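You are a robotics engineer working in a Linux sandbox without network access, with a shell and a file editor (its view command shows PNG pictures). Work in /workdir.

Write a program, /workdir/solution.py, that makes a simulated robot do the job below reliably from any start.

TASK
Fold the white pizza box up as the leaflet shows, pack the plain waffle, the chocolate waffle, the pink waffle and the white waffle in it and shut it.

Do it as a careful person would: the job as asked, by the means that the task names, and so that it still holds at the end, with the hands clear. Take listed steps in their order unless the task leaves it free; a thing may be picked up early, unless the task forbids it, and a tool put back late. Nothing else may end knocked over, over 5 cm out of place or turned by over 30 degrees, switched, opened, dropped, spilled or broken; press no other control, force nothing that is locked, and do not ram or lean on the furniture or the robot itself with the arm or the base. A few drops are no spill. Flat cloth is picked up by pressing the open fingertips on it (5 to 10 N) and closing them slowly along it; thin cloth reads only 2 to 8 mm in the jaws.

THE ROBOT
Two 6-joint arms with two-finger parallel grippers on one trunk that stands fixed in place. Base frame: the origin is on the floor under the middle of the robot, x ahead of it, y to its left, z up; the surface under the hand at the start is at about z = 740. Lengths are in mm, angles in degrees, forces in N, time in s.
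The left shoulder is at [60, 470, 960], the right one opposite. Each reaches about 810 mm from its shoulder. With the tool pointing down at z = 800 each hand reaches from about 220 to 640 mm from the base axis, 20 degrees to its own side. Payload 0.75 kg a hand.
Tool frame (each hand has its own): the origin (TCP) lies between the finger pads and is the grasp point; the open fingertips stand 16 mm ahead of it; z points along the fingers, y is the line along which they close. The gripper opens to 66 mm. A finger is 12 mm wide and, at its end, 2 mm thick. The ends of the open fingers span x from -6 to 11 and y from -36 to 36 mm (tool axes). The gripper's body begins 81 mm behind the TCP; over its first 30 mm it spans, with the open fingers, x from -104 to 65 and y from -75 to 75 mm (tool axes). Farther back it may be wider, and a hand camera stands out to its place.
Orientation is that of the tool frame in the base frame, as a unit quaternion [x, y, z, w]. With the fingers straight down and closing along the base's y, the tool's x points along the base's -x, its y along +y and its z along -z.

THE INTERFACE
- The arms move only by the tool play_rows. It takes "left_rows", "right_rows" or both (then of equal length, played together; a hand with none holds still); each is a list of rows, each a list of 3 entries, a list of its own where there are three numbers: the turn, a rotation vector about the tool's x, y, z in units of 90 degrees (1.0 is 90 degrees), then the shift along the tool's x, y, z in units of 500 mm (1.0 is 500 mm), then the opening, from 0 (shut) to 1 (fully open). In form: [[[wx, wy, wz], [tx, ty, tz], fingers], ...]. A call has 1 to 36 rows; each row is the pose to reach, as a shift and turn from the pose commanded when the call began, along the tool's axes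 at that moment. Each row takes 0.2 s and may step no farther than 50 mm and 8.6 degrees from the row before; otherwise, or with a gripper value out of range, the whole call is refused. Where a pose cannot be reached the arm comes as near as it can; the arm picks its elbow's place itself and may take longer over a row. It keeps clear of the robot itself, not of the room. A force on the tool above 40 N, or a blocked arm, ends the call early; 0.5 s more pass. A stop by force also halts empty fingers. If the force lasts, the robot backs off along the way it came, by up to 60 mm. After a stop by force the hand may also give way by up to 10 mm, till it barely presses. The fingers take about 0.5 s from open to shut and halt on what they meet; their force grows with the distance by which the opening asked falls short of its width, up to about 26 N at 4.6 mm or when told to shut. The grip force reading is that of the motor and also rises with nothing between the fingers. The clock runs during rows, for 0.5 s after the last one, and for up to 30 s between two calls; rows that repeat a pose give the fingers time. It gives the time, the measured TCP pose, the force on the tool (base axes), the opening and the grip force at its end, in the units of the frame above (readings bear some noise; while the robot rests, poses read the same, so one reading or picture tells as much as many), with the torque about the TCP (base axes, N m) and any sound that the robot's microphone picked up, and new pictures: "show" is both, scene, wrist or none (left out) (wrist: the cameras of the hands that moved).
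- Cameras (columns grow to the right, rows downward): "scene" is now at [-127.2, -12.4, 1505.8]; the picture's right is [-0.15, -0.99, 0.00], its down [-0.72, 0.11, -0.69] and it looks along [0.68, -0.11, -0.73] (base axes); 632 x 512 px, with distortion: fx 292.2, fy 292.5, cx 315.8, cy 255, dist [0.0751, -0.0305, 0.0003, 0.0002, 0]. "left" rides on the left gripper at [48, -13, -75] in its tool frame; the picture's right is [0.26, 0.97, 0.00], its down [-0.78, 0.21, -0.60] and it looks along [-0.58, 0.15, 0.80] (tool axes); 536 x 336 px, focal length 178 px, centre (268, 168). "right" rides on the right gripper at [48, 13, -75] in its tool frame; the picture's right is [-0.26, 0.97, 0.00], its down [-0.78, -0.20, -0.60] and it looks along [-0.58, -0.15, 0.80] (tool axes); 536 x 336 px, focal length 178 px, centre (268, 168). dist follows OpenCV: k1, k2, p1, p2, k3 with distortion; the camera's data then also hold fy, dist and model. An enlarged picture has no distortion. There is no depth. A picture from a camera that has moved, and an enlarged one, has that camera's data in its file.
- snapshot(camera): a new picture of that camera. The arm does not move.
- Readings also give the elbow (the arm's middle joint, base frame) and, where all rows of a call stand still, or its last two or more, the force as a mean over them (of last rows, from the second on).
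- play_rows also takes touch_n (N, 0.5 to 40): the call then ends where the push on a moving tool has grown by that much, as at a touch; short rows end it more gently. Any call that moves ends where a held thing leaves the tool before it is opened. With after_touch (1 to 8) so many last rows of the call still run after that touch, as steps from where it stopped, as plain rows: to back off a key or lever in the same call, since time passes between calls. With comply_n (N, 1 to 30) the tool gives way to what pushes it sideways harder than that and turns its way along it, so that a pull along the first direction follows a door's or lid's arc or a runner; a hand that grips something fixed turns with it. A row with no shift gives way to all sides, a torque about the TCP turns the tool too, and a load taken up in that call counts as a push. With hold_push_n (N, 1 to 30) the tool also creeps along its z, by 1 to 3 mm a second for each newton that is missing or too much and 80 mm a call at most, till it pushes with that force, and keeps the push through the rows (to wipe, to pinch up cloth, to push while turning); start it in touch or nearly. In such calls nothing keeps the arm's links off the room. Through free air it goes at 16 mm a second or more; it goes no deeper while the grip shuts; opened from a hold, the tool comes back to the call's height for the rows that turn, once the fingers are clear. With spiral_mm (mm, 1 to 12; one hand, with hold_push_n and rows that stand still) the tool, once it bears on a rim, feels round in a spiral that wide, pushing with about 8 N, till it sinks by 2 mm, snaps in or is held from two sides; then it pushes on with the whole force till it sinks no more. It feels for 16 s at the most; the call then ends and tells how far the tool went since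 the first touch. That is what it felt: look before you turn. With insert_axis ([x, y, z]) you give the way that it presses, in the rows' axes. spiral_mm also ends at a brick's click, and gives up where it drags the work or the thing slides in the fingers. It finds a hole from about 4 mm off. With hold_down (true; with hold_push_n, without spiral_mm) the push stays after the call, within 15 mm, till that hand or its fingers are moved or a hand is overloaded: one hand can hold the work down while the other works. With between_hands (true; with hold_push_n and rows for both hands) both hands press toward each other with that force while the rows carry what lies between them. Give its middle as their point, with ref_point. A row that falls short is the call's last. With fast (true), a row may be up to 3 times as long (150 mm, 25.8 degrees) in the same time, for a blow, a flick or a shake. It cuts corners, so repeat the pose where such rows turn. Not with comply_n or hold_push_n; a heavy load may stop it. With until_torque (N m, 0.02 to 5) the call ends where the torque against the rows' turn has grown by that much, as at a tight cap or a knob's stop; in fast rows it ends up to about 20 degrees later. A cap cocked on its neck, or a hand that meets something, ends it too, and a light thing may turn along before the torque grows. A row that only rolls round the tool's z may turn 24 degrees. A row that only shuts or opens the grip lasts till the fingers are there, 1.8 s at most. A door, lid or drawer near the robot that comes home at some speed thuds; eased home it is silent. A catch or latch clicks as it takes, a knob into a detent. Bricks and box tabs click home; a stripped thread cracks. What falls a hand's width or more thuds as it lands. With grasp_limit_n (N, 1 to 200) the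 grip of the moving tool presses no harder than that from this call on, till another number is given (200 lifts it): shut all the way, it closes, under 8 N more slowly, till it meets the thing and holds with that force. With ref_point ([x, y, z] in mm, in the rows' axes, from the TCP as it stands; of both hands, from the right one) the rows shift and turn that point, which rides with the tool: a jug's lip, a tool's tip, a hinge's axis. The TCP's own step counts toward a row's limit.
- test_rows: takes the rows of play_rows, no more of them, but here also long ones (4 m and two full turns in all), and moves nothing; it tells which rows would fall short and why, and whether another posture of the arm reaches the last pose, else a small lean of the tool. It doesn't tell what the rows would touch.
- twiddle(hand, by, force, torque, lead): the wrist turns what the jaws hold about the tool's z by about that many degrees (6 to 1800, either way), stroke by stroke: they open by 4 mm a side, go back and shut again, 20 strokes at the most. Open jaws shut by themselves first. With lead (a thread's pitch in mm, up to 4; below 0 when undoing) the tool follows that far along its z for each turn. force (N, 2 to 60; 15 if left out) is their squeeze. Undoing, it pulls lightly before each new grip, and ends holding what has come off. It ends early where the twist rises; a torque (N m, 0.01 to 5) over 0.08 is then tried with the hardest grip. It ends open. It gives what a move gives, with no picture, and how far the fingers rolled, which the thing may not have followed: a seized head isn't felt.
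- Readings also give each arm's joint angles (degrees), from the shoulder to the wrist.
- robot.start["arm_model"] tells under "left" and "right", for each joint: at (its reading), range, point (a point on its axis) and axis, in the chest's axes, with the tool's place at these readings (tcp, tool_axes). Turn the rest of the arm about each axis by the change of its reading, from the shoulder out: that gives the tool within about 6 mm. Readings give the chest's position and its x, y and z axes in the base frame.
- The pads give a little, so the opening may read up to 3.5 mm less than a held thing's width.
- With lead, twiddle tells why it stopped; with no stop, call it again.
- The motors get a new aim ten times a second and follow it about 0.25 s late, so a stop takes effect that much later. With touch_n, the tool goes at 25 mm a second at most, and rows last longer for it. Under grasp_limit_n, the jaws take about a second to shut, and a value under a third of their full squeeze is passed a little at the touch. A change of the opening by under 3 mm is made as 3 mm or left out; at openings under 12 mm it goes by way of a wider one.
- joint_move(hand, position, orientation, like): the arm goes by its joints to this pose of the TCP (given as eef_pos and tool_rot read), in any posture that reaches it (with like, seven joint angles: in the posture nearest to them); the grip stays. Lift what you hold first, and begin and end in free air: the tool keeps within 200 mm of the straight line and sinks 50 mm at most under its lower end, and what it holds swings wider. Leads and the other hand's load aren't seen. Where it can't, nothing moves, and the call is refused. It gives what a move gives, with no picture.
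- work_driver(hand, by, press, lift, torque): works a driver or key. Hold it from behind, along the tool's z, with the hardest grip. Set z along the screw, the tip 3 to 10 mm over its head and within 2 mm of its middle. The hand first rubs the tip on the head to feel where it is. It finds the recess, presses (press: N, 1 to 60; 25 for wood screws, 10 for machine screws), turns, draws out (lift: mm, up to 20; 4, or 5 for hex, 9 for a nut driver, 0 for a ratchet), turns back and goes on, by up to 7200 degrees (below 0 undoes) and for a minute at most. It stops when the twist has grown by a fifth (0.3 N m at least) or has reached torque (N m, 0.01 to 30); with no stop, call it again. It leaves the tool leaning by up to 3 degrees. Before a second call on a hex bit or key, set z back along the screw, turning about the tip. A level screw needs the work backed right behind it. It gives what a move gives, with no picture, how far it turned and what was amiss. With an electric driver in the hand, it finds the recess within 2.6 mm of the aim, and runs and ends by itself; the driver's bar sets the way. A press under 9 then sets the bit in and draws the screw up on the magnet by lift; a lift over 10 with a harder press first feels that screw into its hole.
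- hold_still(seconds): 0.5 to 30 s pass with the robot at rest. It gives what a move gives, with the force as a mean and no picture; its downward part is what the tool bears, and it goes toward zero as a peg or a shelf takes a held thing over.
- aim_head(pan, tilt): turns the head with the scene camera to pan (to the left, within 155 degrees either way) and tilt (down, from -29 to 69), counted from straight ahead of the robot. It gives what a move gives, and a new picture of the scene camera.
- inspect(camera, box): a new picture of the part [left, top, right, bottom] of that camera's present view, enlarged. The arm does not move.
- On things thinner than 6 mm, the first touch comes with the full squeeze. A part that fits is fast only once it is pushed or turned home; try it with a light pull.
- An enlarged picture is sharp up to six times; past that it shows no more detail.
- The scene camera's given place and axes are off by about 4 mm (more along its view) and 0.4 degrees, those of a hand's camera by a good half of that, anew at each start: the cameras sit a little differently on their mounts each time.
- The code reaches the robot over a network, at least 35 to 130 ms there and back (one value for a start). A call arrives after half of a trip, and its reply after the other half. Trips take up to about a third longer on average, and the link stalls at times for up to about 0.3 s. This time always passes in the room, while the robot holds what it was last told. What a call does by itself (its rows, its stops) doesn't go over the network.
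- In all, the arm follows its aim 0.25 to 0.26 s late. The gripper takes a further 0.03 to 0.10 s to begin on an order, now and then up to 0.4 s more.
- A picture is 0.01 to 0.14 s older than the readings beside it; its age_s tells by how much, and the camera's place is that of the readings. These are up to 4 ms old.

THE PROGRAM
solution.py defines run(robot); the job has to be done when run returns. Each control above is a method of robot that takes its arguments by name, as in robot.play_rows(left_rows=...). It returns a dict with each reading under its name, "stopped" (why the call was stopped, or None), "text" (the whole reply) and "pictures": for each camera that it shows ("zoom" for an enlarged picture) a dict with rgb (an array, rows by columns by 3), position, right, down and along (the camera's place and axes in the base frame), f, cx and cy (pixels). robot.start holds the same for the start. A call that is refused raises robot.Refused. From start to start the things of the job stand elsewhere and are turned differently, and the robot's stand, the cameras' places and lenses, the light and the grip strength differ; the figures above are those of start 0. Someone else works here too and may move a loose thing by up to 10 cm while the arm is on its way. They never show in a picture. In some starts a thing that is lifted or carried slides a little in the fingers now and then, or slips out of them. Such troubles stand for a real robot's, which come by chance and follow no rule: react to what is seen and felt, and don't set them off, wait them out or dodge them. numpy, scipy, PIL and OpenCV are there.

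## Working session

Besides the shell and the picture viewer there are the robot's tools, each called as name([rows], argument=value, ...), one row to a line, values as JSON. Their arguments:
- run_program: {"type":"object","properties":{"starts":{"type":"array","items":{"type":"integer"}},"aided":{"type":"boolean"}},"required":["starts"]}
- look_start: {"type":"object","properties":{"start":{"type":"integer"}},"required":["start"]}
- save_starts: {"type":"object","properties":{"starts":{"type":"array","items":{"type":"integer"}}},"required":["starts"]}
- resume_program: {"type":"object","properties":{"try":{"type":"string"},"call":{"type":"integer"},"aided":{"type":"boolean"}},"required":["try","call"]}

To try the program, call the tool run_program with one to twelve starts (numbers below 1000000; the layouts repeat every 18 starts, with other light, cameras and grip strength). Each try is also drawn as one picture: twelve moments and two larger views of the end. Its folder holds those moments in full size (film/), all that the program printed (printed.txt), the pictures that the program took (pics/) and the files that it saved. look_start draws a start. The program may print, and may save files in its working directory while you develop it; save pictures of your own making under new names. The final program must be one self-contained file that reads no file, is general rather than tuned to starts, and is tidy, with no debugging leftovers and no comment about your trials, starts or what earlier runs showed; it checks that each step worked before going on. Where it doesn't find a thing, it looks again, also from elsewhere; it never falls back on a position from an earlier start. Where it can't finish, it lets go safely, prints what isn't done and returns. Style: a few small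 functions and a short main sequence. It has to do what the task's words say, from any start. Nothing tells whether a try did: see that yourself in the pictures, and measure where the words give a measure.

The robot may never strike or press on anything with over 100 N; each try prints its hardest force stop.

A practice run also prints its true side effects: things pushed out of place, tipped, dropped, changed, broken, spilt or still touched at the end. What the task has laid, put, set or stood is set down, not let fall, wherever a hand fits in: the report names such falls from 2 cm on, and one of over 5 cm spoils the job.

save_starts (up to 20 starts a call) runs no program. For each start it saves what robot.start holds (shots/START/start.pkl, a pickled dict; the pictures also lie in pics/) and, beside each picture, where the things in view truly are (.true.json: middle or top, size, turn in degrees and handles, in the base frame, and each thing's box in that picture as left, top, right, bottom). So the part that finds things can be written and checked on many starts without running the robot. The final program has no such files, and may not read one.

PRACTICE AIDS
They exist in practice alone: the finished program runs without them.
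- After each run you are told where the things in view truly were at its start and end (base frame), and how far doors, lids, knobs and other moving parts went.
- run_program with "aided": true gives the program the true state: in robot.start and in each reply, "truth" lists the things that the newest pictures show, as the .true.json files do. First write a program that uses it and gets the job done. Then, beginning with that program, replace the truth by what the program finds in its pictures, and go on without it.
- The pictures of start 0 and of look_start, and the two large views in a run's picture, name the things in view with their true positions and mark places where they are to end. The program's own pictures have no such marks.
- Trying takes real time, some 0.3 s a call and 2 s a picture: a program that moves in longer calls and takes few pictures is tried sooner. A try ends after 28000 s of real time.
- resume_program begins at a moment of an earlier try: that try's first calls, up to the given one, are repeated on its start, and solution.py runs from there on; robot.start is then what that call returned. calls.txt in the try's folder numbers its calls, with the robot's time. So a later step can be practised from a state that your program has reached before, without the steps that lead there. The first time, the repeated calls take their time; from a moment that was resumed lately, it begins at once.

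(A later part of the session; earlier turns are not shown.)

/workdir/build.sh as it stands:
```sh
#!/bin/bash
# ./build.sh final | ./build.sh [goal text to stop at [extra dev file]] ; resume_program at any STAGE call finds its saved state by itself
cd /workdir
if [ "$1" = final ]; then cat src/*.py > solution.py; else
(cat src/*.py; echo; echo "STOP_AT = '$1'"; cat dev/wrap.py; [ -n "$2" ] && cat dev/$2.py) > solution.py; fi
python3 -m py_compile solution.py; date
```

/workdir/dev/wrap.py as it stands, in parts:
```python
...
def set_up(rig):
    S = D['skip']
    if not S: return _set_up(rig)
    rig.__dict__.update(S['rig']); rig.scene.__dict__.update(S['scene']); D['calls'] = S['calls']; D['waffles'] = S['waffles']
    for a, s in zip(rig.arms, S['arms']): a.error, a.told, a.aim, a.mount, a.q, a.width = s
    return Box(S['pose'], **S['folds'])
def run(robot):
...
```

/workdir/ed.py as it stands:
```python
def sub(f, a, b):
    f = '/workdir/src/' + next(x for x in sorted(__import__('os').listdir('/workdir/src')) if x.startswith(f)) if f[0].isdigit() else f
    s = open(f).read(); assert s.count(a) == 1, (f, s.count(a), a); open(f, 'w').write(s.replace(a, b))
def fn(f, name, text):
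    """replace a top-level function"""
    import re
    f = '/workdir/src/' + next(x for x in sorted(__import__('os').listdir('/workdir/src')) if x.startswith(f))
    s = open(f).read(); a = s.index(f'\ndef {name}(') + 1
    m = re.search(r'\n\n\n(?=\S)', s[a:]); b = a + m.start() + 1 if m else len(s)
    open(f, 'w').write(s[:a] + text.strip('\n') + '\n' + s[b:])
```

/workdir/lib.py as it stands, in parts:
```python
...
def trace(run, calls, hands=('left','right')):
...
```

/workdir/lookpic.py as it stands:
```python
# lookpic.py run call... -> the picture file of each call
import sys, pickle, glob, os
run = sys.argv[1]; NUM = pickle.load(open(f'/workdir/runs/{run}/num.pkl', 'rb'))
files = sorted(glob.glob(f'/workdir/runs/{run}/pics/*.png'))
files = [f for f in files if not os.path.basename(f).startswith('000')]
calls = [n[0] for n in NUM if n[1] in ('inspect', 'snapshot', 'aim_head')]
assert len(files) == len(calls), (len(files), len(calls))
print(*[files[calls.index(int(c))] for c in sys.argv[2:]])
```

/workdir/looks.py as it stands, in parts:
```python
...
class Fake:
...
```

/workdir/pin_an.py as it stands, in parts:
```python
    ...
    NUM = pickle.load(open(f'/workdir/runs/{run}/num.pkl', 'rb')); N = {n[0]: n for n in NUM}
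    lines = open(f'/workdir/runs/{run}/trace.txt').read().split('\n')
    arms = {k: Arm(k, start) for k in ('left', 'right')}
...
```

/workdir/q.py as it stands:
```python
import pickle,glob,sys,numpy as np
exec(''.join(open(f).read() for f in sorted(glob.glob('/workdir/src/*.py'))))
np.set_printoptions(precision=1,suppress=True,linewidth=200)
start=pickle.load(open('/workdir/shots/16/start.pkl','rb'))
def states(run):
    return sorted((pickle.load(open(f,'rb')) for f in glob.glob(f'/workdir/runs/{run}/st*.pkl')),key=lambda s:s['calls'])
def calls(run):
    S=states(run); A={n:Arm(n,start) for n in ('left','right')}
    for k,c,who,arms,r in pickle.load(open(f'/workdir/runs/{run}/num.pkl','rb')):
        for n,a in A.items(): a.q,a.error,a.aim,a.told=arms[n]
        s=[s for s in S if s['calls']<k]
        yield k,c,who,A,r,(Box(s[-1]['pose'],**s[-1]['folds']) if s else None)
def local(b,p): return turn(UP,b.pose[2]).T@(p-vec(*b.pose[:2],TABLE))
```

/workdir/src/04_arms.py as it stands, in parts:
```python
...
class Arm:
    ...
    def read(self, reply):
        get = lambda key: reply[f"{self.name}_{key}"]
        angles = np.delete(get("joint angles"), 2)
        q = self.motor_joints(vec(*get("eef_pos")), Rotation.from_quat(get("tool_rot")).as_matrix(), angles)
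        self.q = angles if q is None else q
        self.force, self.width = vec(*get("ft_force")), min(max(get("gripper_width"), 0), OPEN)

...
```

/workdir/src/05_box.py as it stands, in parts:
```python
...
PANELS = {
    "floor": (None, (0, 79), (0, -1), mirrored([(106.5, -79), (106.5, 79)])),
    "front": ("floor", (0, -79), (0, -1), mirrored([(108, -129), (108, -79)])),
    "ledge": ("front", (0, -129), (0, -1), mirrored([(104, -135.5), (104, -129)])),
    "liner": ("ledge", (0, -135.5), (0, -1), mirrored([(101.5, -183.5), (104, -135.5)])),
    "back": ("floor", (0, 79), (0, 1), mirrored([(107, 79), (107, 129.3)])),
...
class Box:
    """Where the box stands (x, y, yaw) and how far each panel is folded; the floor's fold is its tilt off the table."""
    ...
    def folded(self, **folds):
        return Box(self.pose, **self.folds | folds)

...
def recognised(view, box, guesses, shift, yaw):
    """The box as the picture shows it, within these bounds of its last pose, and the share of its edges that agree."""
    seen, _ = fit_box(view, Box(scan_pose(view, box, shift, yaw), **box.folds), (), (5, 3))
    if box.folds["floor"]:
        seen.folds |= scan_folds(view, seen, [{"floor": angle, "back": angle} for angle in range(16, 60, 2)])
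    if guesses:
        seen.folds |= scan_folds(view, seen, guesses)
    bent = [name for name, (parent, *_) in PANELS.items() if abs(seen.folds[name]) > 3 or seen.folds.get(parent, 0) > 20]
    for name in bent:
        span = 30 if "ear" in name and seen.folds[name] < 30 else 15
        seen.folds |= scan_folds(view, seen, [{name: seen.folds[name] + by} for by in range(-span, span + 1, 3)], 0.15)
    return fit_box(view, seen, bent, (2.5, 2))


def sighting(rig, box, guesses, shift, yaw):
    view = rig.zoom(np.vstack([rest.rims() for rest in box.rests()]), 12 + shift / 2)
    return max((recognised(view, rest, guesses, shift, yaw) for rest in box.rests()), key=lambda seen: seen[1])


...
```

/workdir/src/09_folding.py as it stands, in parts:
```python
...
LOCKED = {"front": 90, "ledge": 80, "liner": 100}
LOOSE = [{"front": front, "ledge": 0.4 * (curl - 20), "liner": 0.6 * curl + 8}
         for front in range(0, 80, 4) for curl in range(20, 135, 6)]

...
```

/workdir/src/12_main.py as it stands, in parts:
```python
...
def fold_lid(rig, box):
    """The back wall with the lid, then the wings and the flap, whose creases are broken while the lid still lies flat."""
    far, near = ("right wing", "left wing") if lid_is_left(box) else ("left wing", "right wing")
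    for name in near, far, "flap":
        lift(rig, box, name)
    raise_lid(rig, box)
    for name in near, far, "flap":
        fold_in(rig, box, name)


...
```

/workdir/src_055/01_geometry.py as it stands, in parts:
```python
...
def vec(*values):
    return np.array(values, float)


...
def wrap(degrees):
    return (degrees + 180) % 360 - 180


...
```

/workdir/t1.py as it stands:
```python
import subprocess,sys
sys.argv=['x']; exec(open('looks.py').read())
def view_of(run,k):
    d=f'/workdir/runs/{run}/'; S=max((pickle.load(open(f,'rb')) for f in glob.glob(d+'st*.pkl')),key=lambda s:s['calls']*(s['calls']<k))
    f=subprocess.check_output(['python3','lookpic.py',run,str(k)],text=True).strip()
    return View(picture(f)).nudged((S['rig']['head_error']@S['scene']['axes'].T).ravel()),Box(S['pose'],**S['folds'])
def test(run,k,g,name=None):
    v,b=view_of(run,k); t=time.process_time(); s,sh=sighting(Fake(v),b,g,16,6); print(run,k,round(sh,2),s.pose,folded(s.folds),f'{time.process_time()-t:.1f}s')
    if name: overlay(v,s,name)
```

View /tmp/m.png

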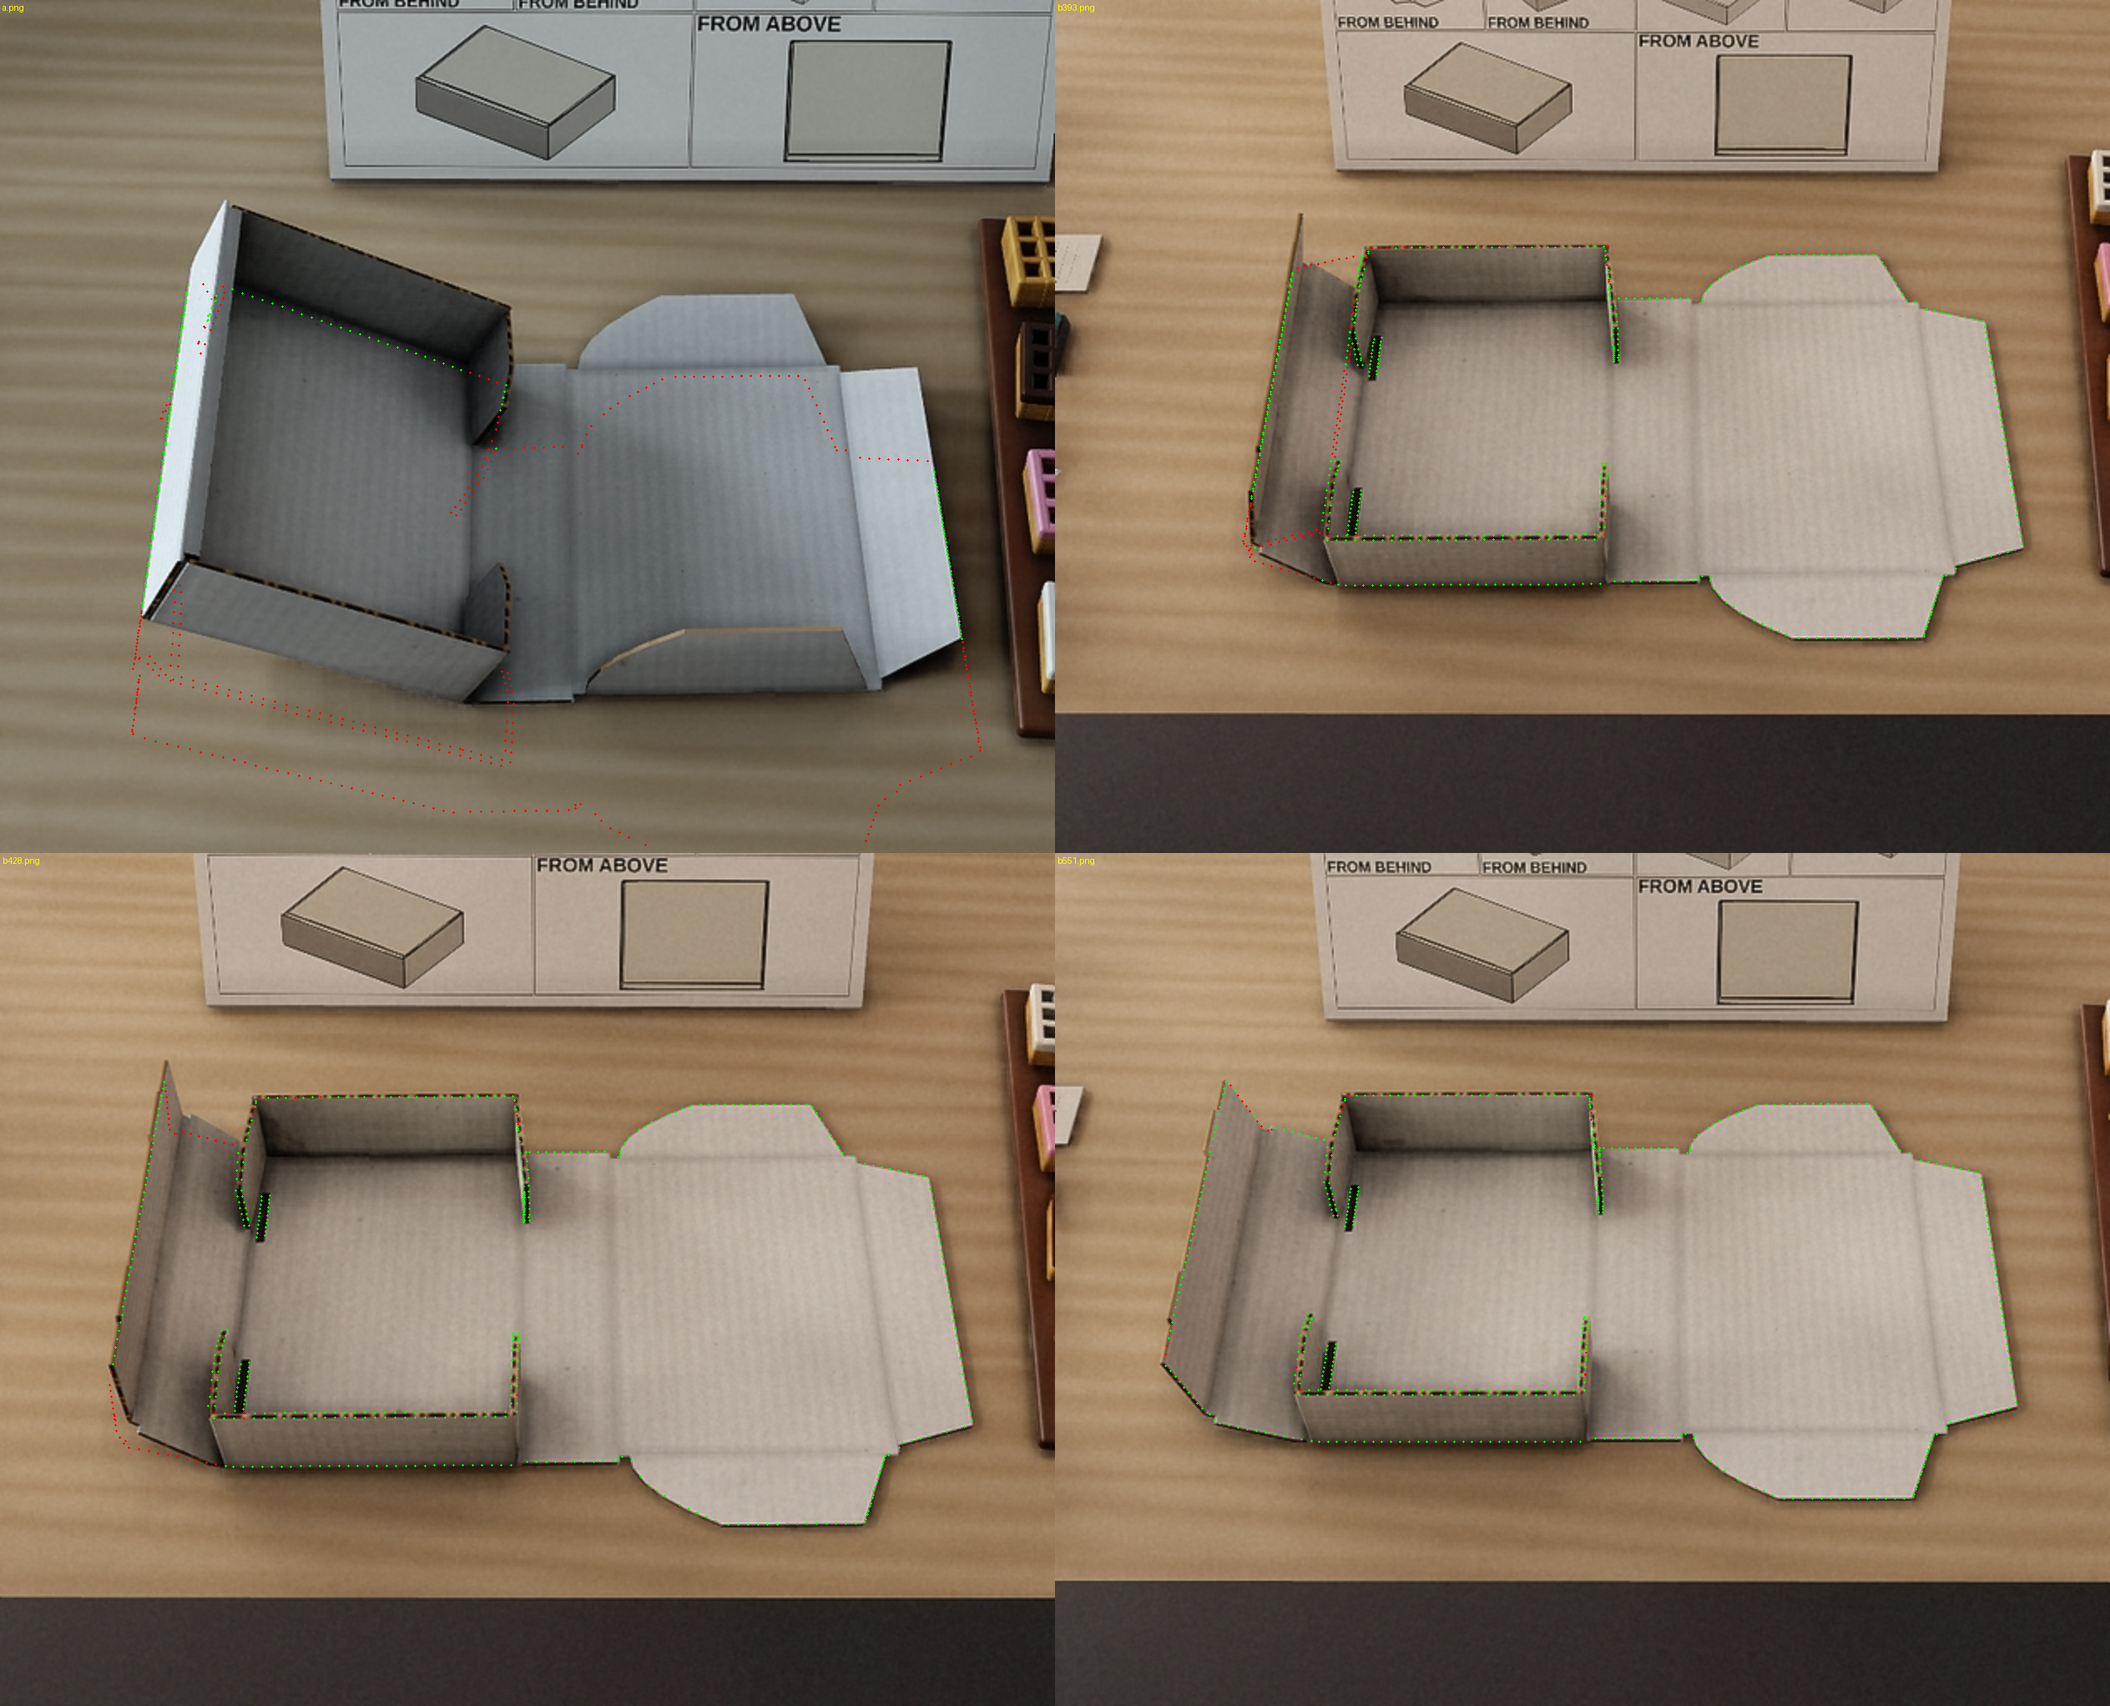

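```bash
cd /workdir && python3 - <<'E'
from ed import *
sub('09','for front in range(0, 80, 4) for curl in range(20, 135, 6)]','for front in range(0, 70, 3) for curl in range(20, 106, 5)]')
exec(open('t1.py').read())
for run,k in (('055_start3',471),('055_start3',447),('055_start13',0)):
    if not k: k=[int(l.split('#')[1].split()[0]) for l in open(f'runs/{run}/trace.txt') if 'LOOK' in l and float(l.split('[')[0].split()[-1])<.5][0]
    v,b=view_of(run,k); b.pose=vec(434,124,180); t=time.process_time(); s,sh=sighting(Fake(v),b,[{'right wing':a} for a in range(0,120,4)],16,6); print(run,k,round(sh,2),s.pose,folded(s.folds),f'{time.process_time()-t:.1f}s')
for k in (393,428,551): test('055_start16',k,[LOCKED]+LOOSE)
E
```

```text
055_start3 471 0.91 [431.9 134.1 181.3] floor=29 front=90 ledge=55 liner=133 back=29 flap=21 rs=88 rfe=93 rbe=91 rw=99 ls=91 lfe=89 lbe=87 lw=22 3.2s
055_start3 447 0.91 [434.7 125.4 180.3] front=90 ledge=47 liner=128 back=33 flap=22 rs=88 rfe=84 rbe=90 rw=18 ls=90 lfe=80 lbe=87 lw=23 3.1s
055_start13 584 0.84 [432.1 127.1 179.8] floor=29 front=89 ledge=60 liner=129 back=31 flap=20 rs=90 rfe=85 rbe=92 rw=55 ls=89 lfe=98 lbe=88 lw=13 3.1s
055_start16 393 0.92 [415.3 109.3 180.4] front=43 ledge=-14 liner=75 rs=88 rfe=90 rbe=89 ls=88 lfe=86 lbe=85 3.3s
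055_start16 428 0.93 [410.  100.7 180.5] front=43 ledge=11 liner=37 rs=88 rfe=90 rbe=90 ls=88 lfe=86 lbe=85 3.3s
055_start16 551 0.91 [419.3 118.6 180.1] front=22 ledge=12 liner=41 rs=88 rfe=89 rbe=89 ls=89 lfe=86 lbe=84 3.3s
```

```bash
cd /workdir && python3 - <<'E'
from ed import *
sub('05','''    bent = [name for name, (parent, *_) in PANELS.items() if abs(seen.folds[name]) > 3 or seen.folds.get(parent, 0) > 20]
''','''    bent = [name for name, (parent, *_) in PANELS.items()
            if name != "ledge" and (abs(seen.folds[name]) > 3 or seen.folds.get(parent, 0) > 20)]
''')
sub('dev/wrap.py',"    return Box(S['pose'], **S['folds'])","    return Box(S['pose'], **S['folds'] | {k: 90 for k in PANELS if 'ear' in k and rig.clicks})")
E
./build.sh
```

```text
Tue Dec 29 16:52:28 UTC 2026
```

run_program(starts=[16,7,0,13,3,1,2,4,6,9,12,15], aided=true)

```text
start 16: the program ran to its end; ended at 1319 s after 659 calls; force stops 0; side effects: none; picture: runs/057_start16/film.png
truly, at the start (base frame, mm): white pizza box middle [408.0, 100.0, 741.0], turned 178.0 degrees; plain waffle middle [346.0, -306.0, 760.0], turned -92.0 degrees; white pizza box inside top [408.0, 98.0, 743.0], turned 178.0 degrees; chocolate waffle middle [430.0, -314.0, 760.0], turned -99.0 degrees; pink waffle middle [513.0, -322.0, 760.0], turned -93.0 degrees; white waffle middle [597.0, -330.0, 760.0], turned -97.0 degrees; power valve middle [350.0, -453.0, 792.0], turned -90.0 degrees; power valve middle [415.0, -453.0, 792.0], turned -90.0 degrees; power valve middle [480.0, -453.0, 792.0], turned -90.0 degrees; waffle board middle [472.0, -318.0, 745.0], turned -95.0 degrees; rectifier valve middle [415.0, -518.0, 792.0], turned -90.0 degrees; small valve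 middle [260.0, -445.0, 778.0], turned -90.0 degrees; white pizza box back wall middle [404.0, -4.0, 741.0], turned to -0.0 degrees (shut 90.0, open 0.0); white pizza box right back ear middle [273.0, 2.0, 741.0], turned to 0.0 degrees (shut 90.0, open 0.0); white pizza box right side middle [277.0, 105.0, 741.0], turned to 0.0 degrees (shut 90.0, open 0.0); small valve middle [350.0, -518.0, 778.0], turned -90.0 degrees
truly, at the end (base frame, mm): white pizza box middle [361.0, -62.0, 741.0], turned -1.0 degrees; plain waffle middle [406.0, -25.0, 753.0], turned 180.0 degrees; white pizza box inside top [361.0, -61.0, 743.0], turned -1.0 degrees; chocolate waffle middle [319.0, -23.0, 753.0], turned 180.0 degrees; pink waffle middle [403.0, -87.0, 753.0], turned 179.0 degrees; white waffle middle [319.0, -85.0, 753.0], turned 179.0 degrees; power valve middle [350.0, -453.0, 792.0], turned -90.0 degrees; small valve middle [260.0, -445.0, 778.0], turned -90.0 degrees; wheel unit middle [282.0, 436.0, 769.0], turned -90.0 degrees; small valve middle [260.0, -495.0, 778.0], turned -90.0 degrees; power valve middle [415.0, -453.0, 792.0], turned -90.0 degrees; ball castor middle [282.0, 368.0, 753.0], turned -90.0 degrees; small valve middle [350.0, -518.0, 778.0], turned -90.0 degrees; wheel unit middle [282.0, 506.0, 769.0], turned -90.0 degrees; small valve middle [260.0, -545.0, 778.0], turned -90.0 degrees; rectifier valve middle [415.0, -518.0, 792.0], turned -90.0 degrees
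truly, parts that move: white pizza box back wall turns from 90 (shut) to 0 (open) degrees: -0 at the start, -0.3 to 90.5 on the way, 87.5 at the end; white pizza box right back ear turns from 90 (shut) to 0 (open) degrees: 0 at the start, -36.7 to 160.3 on the way, 89.4 at the end; white pizza box right side turns from 90 (shut) to 0 (open) degrees: 0 at the start, 0 to 148.7 on the way, 89.8 at the end; white pizza box right lid wing turns from 90 (shut) to 0 (open) degrees: 0 at the start, 0 to 169.5 on the way, 97.2 at the end; white pizza box lid turns from 90 (shut) to 0 (open) degrees: 0 at the start, -1 to 93 on the way, 92.9 at the end; white pizza box lid flap turns from 90 (shut) to 0 (open) degrees: 0 at the start, 0 to 125.6 on the way, 86.8 at the end; white pizza box left lid wing turns from 90 (shut) to 0 (open) degrees: 0 at the start, 0 to 172 on the way, 98.7 at the end; white pizza box left back ear turns from 90 (shut) to 0 (open) degrees: 0 at the start, -33.6 to 154.9 on the way, 89.4 at the end
END t=1319 calls=659 retries=['get right side off x2', 'pack all waffles x4', 'shut lid x2']

start 7: the program ran to its end; ended at 1312 s after 677 calls; force stops 0; side effects: none; picture: runs/057_start7/film.png
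truly, at the start (base frame, mm): white pizza box middle [455.0, 11.0, 741.0], turned -16.0 degrees; plain waffle middle [314.0, -262.0, 760.0], turned -106.0 degrees; white pizza box inside top [455.0, 13.0, 743.0], turned -16.0 degrees; chocolate waffle middle [394.0, -289.0, 760.0], turned -113.0 degrees; pink waffle middle [473.0, -316.0, 760.0], turned -107.0 degrees; white waffle middle [553.0, -344.0, 760.0], turned -111.0 degrees; white pizza box left side middle [328.0, 48.0, 741.0], turned to 0.0 degrees (shut 90.0, open 0.0); white pizza box left front ear middle [299.0, -53.0, 741.0], turned to -0.0 degrees (shut 90.0, open 0.0); power valve middle [350.0, -453.0, 792.0], turned -90.0 degrees; power valve middle [415.0, -453.0, 792.0], turned -90.0 degrees; small valve middle [260.0, -445.0, 778.0], turned -90.0 degrees; white pizza box left back ear middle [357.0, 148.0, 741.0], turned to 0.0 degrees (shut 90.0, open 0.0); waffle board middle [433.0, -303.0, 745.0], turned -109.0 degrees; power valve middle [480.0, -453.0, 792.0], turned -90.0 degrees; small valve middle [260.0, -495.0, 778.0], turned -90.0 degrees; white pizza box front wall middle [426.0, -89.0, 741.0], turned to -0.0 degrees (shut 90.0, open 0.0)
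truly, at the end (base frame, mm): white pizza box middle [369.0, -48.0, 741.0], turned -1.0 degrees; plain waffle middle [413.0, -11.0, 753.0], turned -1.0 degrees; white pizza box inside top [369.0, -47.0, 743.0], turned -1.0 degrees; chocolate waffle middle [327.0, -9.0, 753.0], turned -179.0 degrees; pink waffle middle [413.0, -75.0, 753.0], turned 180.0 degrees; white waffle middle [325.0, -72.0, 753.0], turned 179.0 degrees; power valve middle [350.0, -453.0, 792.0], turned -90.0 degrees; small valve middle [260.0, -445.0, 778.0], turned -90.0 degrees; wheel unit middle [282.0, 436.0, 769.0], turned -90.0 degrees; power valve middle [415.0, -453.0, 792.0], turned -90.0 degrees; small valve middle [260.0, -495.0, 778.0], turned -90.0 degrees; ball castor middle [282.0, 368.0, 753.0], turned -90.0 degrees; wheel unit middle [282.0, 506.0, 769.0], turned -90.0 degrees; small valve middle [350.0, -518.0, 778.0], turned -90.0 degrees; rectifier valve middle [415.0, -518.0, 792.0], turned -90.0 degrees; side brush middle [396.0, 389.0, 747.0], turned -90.0 degrees
truly, parts that move: white pizza box left side turns from 90 (shut) to 0 (open) degrees: 0 at the start, 0 to 149.6 on the way, 90 at the end; white pizza box left front ear turns from 90 (shut) to 0 (open) degrees: -0 at the start, -40.4 to 160.2 on the way, 89.6 at the end; white pizza box left back ear turns from 90 (shut) to 0 (open) degrees: 0 at the start, -40.4 to 161.6 on the way, 89.5 at the end; white pizza box front wall turns from 90 (shut) to 0 (open) degrees: -0 at the start, -0.1 to 90.6 on the way, 89.4 at the end; white pizza box wall top turns from 90 (shut) to 0 (open) degrees: -0 at the start, -0 to 98.6 on the way, 88.5 at the end; white pizza box back wall turns from 90 (shut) to 0 (open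) degrees: -0 at the start, -0.6 to 90.6 on the way, 87.6 at the end; white pizza box inner wall turns from 90 (shut) to 0 (open) degrees: -0 at the start, -0 to 109.3 on the way, 90.6 at the end; white pizza box right side turns from 90 (shut) to 0 (open) degrees: 0 at the start, 0 to 147.1 on the way, 90.2 at the end
END t=1312 calls=677 retries=['get left side off x3', 'get liner off table x2', 'get left wing off x2', 'get flap off table x3', 'pack all waffles x4']

start 0: the program ran to its end; ended at 1258 s after 648 calls; force stops 0; side effects: none; picture: runs/057_start0/film.png
truly, at the start (base frame, mm): white pizza box middle [429.0, 166.0, 741.0], turned -177.0 degrees; plain waffle middle [272.0, -261.0, 760.0], turned -90.0 degrees; white pizza box inside top [429.0, 165.0, 743.0], turned -177.0 degrees; chocolate waffle middle [356.0, -265.0, 760.0], turned -97.0 degrees; pink waffle middle [440.0, -269.0, 760.0], turned -91.0 degrees; white waffle middle [524.0, -273.0, 760.0], turned -95.0 degrees; power valve middle [415.0, -403.0, 792.0], turned -90.0 degrees; power valve middle [480.0, -403.0, 792.0], turned -90.0 degrees; power valve middle [350.0, -403.0, 792.0], turned -90.0 degrees; waffle board middle [398.0, -267.0, 745.0], turned -93.0 degrees; rectifier valve middle [415.0, -468.0, 792.0], turned -90.0 degrees; power valve middle [480.0, -468.0, 792.0], turned -90.0 degrees; white pizza box right back ear middle [303.0, 56.0, 741.0], turned to 0.0 degrees (shut 90.0, open 0.0); valve block middle [415.0, -435.0, 748.0], turned -90.0 degrees; white pizza box right side middle [298.0, 160.0, 741.0], turned to 0.0 degrees (shut 90.0, open 0.0); small valve middle [350.0, -468.0, 778.0], turned -90.0 degrees
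truly, at the end (base frame, mm): white pizza box middle [364.0, -77.0, 741.0], turned 0.0 degrees; plain waffle middle [408.0, -40.0, 753.0], turned 0.0 degrees; white pizza box inside top [364.0, -75.0, 743.0], turned 0.0 degrees; chocolate waffle middle [322.0, -40.0, 753.0], turned 180.0 degrees; pink waffle middle [411.0, -103.0, 753.0], turned -179.0 degrees; white waffle middle [324.0, -102.0, 753.0], turned -180.0 degrees; power valve middle [350.0, -403.0, 792.0], turned -90.0 degrees; small valve middle [260.0, -395.0, 778.0], turned -90.0 degrees; small valve middle [260.0, -445.0, 778.0], turned -90.0 degrees; power valve middle [415.0, -403.0, 792.0], turned -90.0 degrees; small valve middle [350.0, -468.0, 778.0], turned -90.0 degrees; small valve middle [260.0, -495.0, 778.0], turned -90.0 degrees; rectifier valve middle [415.0, -468.0, 792.0], turned -90.0 degrees; ball castor middle [282.0, 418.0, 753.0], turned -90.0 degrees; wheel unit middle [282.0, 486.0, 769.0], turned -90.0 degrees; small valve block middle [260.0, -445.0, 748.0], turned -90.0 degrees
truly, parts that move: white pizza box right back ear turns from 90 (shut) to 0 (open) degrees: 0 at the start, -46.8 to 158.9 on the way, 89.5 at the end; white pizza box right side turns from 90 (shut) to 0 (open) degrees: 0 at the start, 0 to 151.3 on the way, 90.1 at the end; white pizza box back wall turns from 90 (shut) to 0 (open) degrees: -0 at the start, -0.8 to 90.5 on the way, 87.5 at the end; white pizza box right lid wing turns from 90 (shut) to 0 (open) degrees: 0 at the start, 0 to 172 on the way, 98.8 at the end; white pizza box lid turns from 90 (shut) to 0 (open) degrees: 0 at the start, -1.1 to 92.2 on the way, 92.2 at the end; white pizza box lid flap turns from 90 (shut) to 0 (open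) degrees: 0 at the start, 0 to 125.1 on the way, 87.4 at the end; white pizza box left back ear turns from 90 (shut) to 0 (open) degrees: 0 at the start, -34.6 to 156.8 on the way, 89.4 at the end; white pizza box front wall turns from 90 (shut) to 0 (open) degrees: -0 at the start, -0.7 to 90.5 on the way, 89.5 at the end
END t=1258 calls=648 retries=['get left side off x2', 'get liner off table x2', 'pack all waffles x4']

start 13: the program ran to its end; ended at 396 s after 205 calls; force stops 0; side effects: none; picture: runs/057_start13/film.png
truly, at the start (base frame, mm): white pizza box middle [462.0, 124.0, 741.0], turned 141.0 degrees; plain waffle middle [616.0, -270.0, 760.0], turned 96.0 degrees; white pizza box inside top [461.0, 123.0, 743.0], turned 141.0 degrees; chocolate waffle middle [532.0, -275.0, 760.0], turned 89.0 degrees; pink waffle middle [448.0, -279.0, 760.0], turned 95.0 degrees; white waffle middle [364.0, -284.0, 760.0], turned 91.0 degrees; small valve middle [360.0, -395.0, 778.0], turned -90.0 degrees; white pizza box back wall middle [396.0, 43.0, 741.0], turned to -0.0 degrees (shut 90.0, open 0.0); power valve middle [450.0, -403.0, 792.0], turned -90.0 degrees; white pizza box lid middle [333.0, -34.0, 741.0], turned to -0.0 degrees (shut 90.0, open 0.0); white pizza box right back ear middle [294.0, 127.0, 741.0], turned to 0.0 degrees (shut 90.0, open 0.0); white pizza box right lid wing middle [237.0, 41.0, 741.0], turned to 0.0 degrees (shut 90.0, open 0.0); small valve middle [360.0, -445.0, 778.0], turned -90.0 degrees; power valve middle [515.0, -403.0, 792.0], turned -90.0 degrees; white pizza box right side middle [360.0, 207.0, 741.0], turned to 0.0 degrees (shut 90.0, open 0.0); waffle board middle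 [490.0, -277.0, 745.0], turned 93.0 degrees
truly, at the end (base frame, mm): white pizza box middle [428.0, 116.0, 742.0], turned 179.0 degrees; plain waffle middle [616.0, -270.0, 760.0], turned 96.0 degrees; white pizza box inside top [428.0, 115.0, 743.0], turned 179.0 degrees; chocolate waffle middle [532.0, -275.0, 760.0], turned 89.0 degrees; pink waffle middle [448.0, -279.0, 760.0], turned 95.0 degrees; white waffle middle [364.0, -284.0, 760.0], turned 91.0 degrees; small valve middle [360.0, -395.0, 778.0], turned -90.0 degrees; small valve middle [360.0, -445.0, 778.0], turned -90.0 degrees; small valve middle [360.0, -495.0, 778.0], turned -90.0 degrees; power valve middle [450.0, -403.0, 792.0], turned -90.0 degrees; ball castor middle [382.0, 418.0, 753.0], turned -90.0 degrees; wheel unit middle [382.0, 486.0, 769.0], turned -90.0 degrees; small valve block middle [360.0, -445.0, 748.0], turned -90.0 degrees; small valve middle [450.0, -468.0, 778.0], turned -90.0 degrees; wheel unit middle [382.0, 556.0, 769.0], turned -90.0 degrees; white pizza box right front ear middle [306.0, 216.0, 768.0], turned to -40.0 degrees (shut 90.0, open 0.0)
truly, parts that move: white pizza box back wall turns from 90 (shut) to 0 (open) degrees: -0 at the start, -0.7 to -0 on the way, -0 at the end; white pizza box lid turns from 90 (shut) to 0 (open) degrees: -0 at the start, -0 to 0.1 on the way, -0 at the end; white pizza box right back ear turns from 90 (shut) to 0 (open) degrees: 0 at the start, -71 to 0.1 on the way, -40 at the end; white pizza box right lid wing turns from 90 (shut) to 0 (open) degrees: 0 at the start, 0 to 0.2 on the way, 0.2 at the end; white pizza box right side turns from 90 (shut) to 0 (open) degrees: 0 at the start, 0 to 158.5 on the way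, 94.7 at the end; white pizza box right front ear turns from 90 (shut) to 0 (open) degrees: -0 at the start, -71 to -0 on the way, -40 at the end; white pizza box lid flap turns from 90 (shut) to 0 (open) degrees: 0 at the start, 0 to 0 on the way, 0 at the end; white pizza box left lid wing turns from 90 (shut) to 0 (open) degrees: 0 at the start, 0 to 0 on the way, 0 at the end
Stopped: could not fold the right side. Not done: folding the tray, folding the lid, packing the waffles, shutting the box.
END t=396 calls=205 retries=['get right side off x3', 'fold right side x4']

start 3: the program ran to its end; ended at 1267 s after 639 calls; force stops 0; side effects: none; picture: runs/057_start3/film.png
truly, at the start (base frame, mm): white pizza box middle [423.0, 181.0, 741.0], turned 170.0 degrees; plain waffle middle [600.0, -275.0, 760.0], turned 89.0 degrees; white pizza box inside top [423.0, 179.0, 743.0], turned 170.0 degrees; chocolate waffle middle [516.0, -270.0, 760.0], turned 82.0 degrees; pink waffle middle [432.0, -264.0, 760.0], turned 88.0 degrees; white waffle middle [348.0, -259.0, 760.0], turned 84.0 degrees; power valve middle [400.0, -403.0, 792.0], turned -90.0 degrees; power valve middle [465.0, -403.0, 792.0], turned -90.0 degrees; waffle board middle [474.0, -267.0, 745.0], turned 86.0 degrees; small valve middle [310.0, -395.0, 778.0], turned -90.0 degrees; white pizza box right back ear middle [275.0, 102.0, 741.0], turned to 0.0 degrees (shut 90.0, open 0.0); white pizza box right lid wing middle [267.0, -1.0, 741.0], turned to 0.0 degrees (shut 90.0, open 0.0); power valve middle [530.0, -403.0, 792.0], turned -90.0 degrees; white pizza box lid flap middle [370.0, -112.0, 741.0], turned to 0.0 degrees (shut 90.0, open 0.0);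 white pizza box back wall middle [405.0, 78.0, 741.0], turned to -0.0 degrees (shut 90.0, open 0.0); rectifier valve middle [465.0, -468.0, 792.0], turned -90.0 degrees
truly, at the end (base frame, mm): white pizza box middle [365.0, -71.0, 741.0], turned 0.0 degrees; plain waffle middle [410.0, -34.0, 753.0], turned 0.0 degrees; white pizza box inside top [365.0, -69.0, 743.0], turned 0.0 degrees; chocolate waffle middle [323.0, -32.0, 753.0], turned 0.0 degrees; pink waffle middle [408.0, -97.0, 753.0], turned 0.0 degrees; white waffle middle [321.0, -97.0, 753.0], turned 0.0 degrees; small valve middle [310.0, -395.0, 778.0], turned -90.0 degrees; small valve middle [310.0, -445.0, 778.0], turned -90.0 degrees; power valve middle [400.0, -403.0, 792.0], turned -90.0 degrees; small valve middle [310.0, -495.0, 778.0], turned -90.0 degrees; ball castor middle [332.0, 418.0, 753.0], turned -90.0 degrees; small valve middle [400.0, -468.0, 778.0], turned -90.0 degrees; small valve block middle [310.0, -445.0, 748.0], turned -90.0 degrees; wheel unit middle [332.0, 486.0, 769.0], turned -90.0 degrees; power valve middle [465.0, -403.0, 792.0], turned -90.0 degrees; rectifier valve middle [465.0, -468.0, 792.0], turned -90.0 degrees
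truly, parts that move: white pizza box right back ear turns from 90 (shut) to 0 (open) degrees: 0 at the start, -43.4 to 161.3 on the way, 89.5 at the end; white pizza box right lid wing turns from 90 (shut) to 0 (open) degrees: 0 at the start, 0 to 172 on the way, 99.6 at the end; white pizza box lid flap turns from 90 (shut) to 0 (open) degrees: 0 at the start, 0 to 131.2 on the way, 86.7 at the end; white pizza box back wall turns from 90 (shut) to 0 (open) degrees: -0 at the start, -0.5 to 90.5 on the way, 87.6 at the end; white pizza box right front ear turns from 90 (shut) to 0 (open) degrees: -0 at the start, -43.4 to 161.3 on the way, 89.6 at the end; white pizza box inner wall turns from 90 (shut) to 0 (open) degrees: -0 at the start, -0.9 to 109.9 on the way, 94.1 at the end; white pizza box lid turns from 90 (shut) to 0 (open) degrees: 0 at the start, -1.4 to 93 on the way, 93 at the end; white pizza box right side turns from 90 (shut) to 0 (open) degrees: 0 at the start, 0 to 150.3 on the way, 90.1 at the end
END t=1267 calls=639 retries=['get left side off x2', 'pack all waffles x5']

start 1: the program ran to its end; ended at 1368 s after 701 calls; force stops 0; side effects: none; picture: runs/057_start1/film.png
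truly, at the start (base frame, mm): white pizza box middle [396.0, 40.0, 741.0], turned 22.0 degrees; plain waffle middle [419.0, -281.0, 760.0], turned -82.0 degrees; white pizza box inside top [395.0, 41.0, 743.0], turned 22.0 degrees; chocolate waffle middle [503.0, -274.0, 760.0], turned -89.0 degrees; pink waffle middle [587.0, -267.0, 760.0], turned -83.0 degrees; white waffle middle [671.0, -260.0, 760.0], turned -87.0 degrees; white pizza box left side middle [273.0, -9.0, 741.0], turned to 0.0 degrees (shut 90.0, open 0.0); white pizza box left back ear middle [235.0, 88.0, 741.0], turned to 0.0 degrees (shut 90.0, open 0.0); small valve middle [310.0, -395.0, 778.0], turned -90.0 degrees; power valve middle [400.0, -403.0, 792.0], turned -90.0 degrees; white pizza box left front ear middle [312.0, -106.0, 741.0], turned to -0.0 degrees (shut 90.0, open 0.0); small valve middle [310.0, -445.0, 778.0], turned -90.0 degrees; white pizza box back wall middle [357.0, 137.0, 741.0], turned to -0.0 degrees (shut 90.0, open 0.0); power valve middle [465.0, -403.0, 792.0], turned -90.0 degrees; white pizza box front wall middle [434.0, -57.0, 741.0], turned to -0.0 degrees (shut 90.0, open 0.0); small valve middle [400.0, -468.0, 778.0], turned -90.0 degrees
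truly, at the end (base frame, mm): white pizza box middle [364.0, -66.0, 741.0], turned -1.0 degrees; plain waffle middle [409.0, -29.0, 753.0], turned 179.0 degrees; white pizza box inside top [364.0, -64.0, 743.0], turned -1.0 degrees; chocolate waffle middle [325.0, -18.0, 753.0], turned -180.0 degrees; pink waffle middle [409.0, -91.0, 753.0], turned 180.0 degrees; white waffle middle [318.0, -91.0, 753.0], turned -180.0 degrees; small valve middle [310.0, -395.0, 778.0], turned -90.0 degrees; small valve middle [310.0, -445.0, 778.0], turned -90.0 degrees; power valve middle [400.0, -403.0, 792.0], turned -90.0 degrees; small valve middle [310.0, -495.0, 778.0], turned -90.0 degrees; ball castor middle [332.0, 418.0, 753.0], turned -90.0 degrees; small valve middle [400.0, -468.0, 778.0], turned -90.0 degrees; small valve block middle [310.0, -445.0, 748.0], turned -90.0 degrees; wheel unit middle [332.0, 486.0, 769.0], turned -90.0 degrees; power valve middle [465.0, -403.0, 792.0], turned -90.0 degrees; rectifier valve middle [465.0, -468.0, 792.0], turned -90.0 degrees
truly, parts that move: white pizza box left side turns from 90 (shut) to 0 (open) degrees: 0 at the start, 0 to 148.9 on the way, 89.8 at the end; white pizza box left back ear turns from 90 (shut) to 0 (open) degrees: 0 at the start, -37.5 to 160.4 on the way, 89.4 at the end; white pizza box left front ear turns from 90 (shut) to 0 (open) degrees: -0 at the start, -37.5 to 160.1 on the way, 89.6 at the end; white pizza box back wall turns from 90 (shut) to 0 (open) degrees: -0 at the start, -0.2 to 90.5 on the way, 87.5 at the end; white pizza box front wall turns from 90 (shut) to 0 (open) degrees: -0 at the start, -1.3 to 90.5 on the way, 89.4 at the end; white pizza box lid flap turns from 90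 (shut) to 0 (open) degrees: 0 at the start, 0 to 127 on the way, 87.1 at the end; white pizza box left lid wing turns from 90 (shut) to 0 (open) degrees: 0 at the start, 0 to 172 on the way, 99 at the end; white pizza box wall top turns from 90 (shut) to 0 (open) degrees: -0 at the start, -0 to 98.4 on the way, 89.2 at the end
END t=1368 calls=701 retries=['get right side off x2', 'fold left side x2', 'get liner off table x2', 'get left wing off x4', 'get right wing off x2', 'pack all waffles x4']

start 2: the program ran to its end; ended at 1032 s after 541 calls; force stops 0; side effects: none; picture: runs/057_start2/film.png
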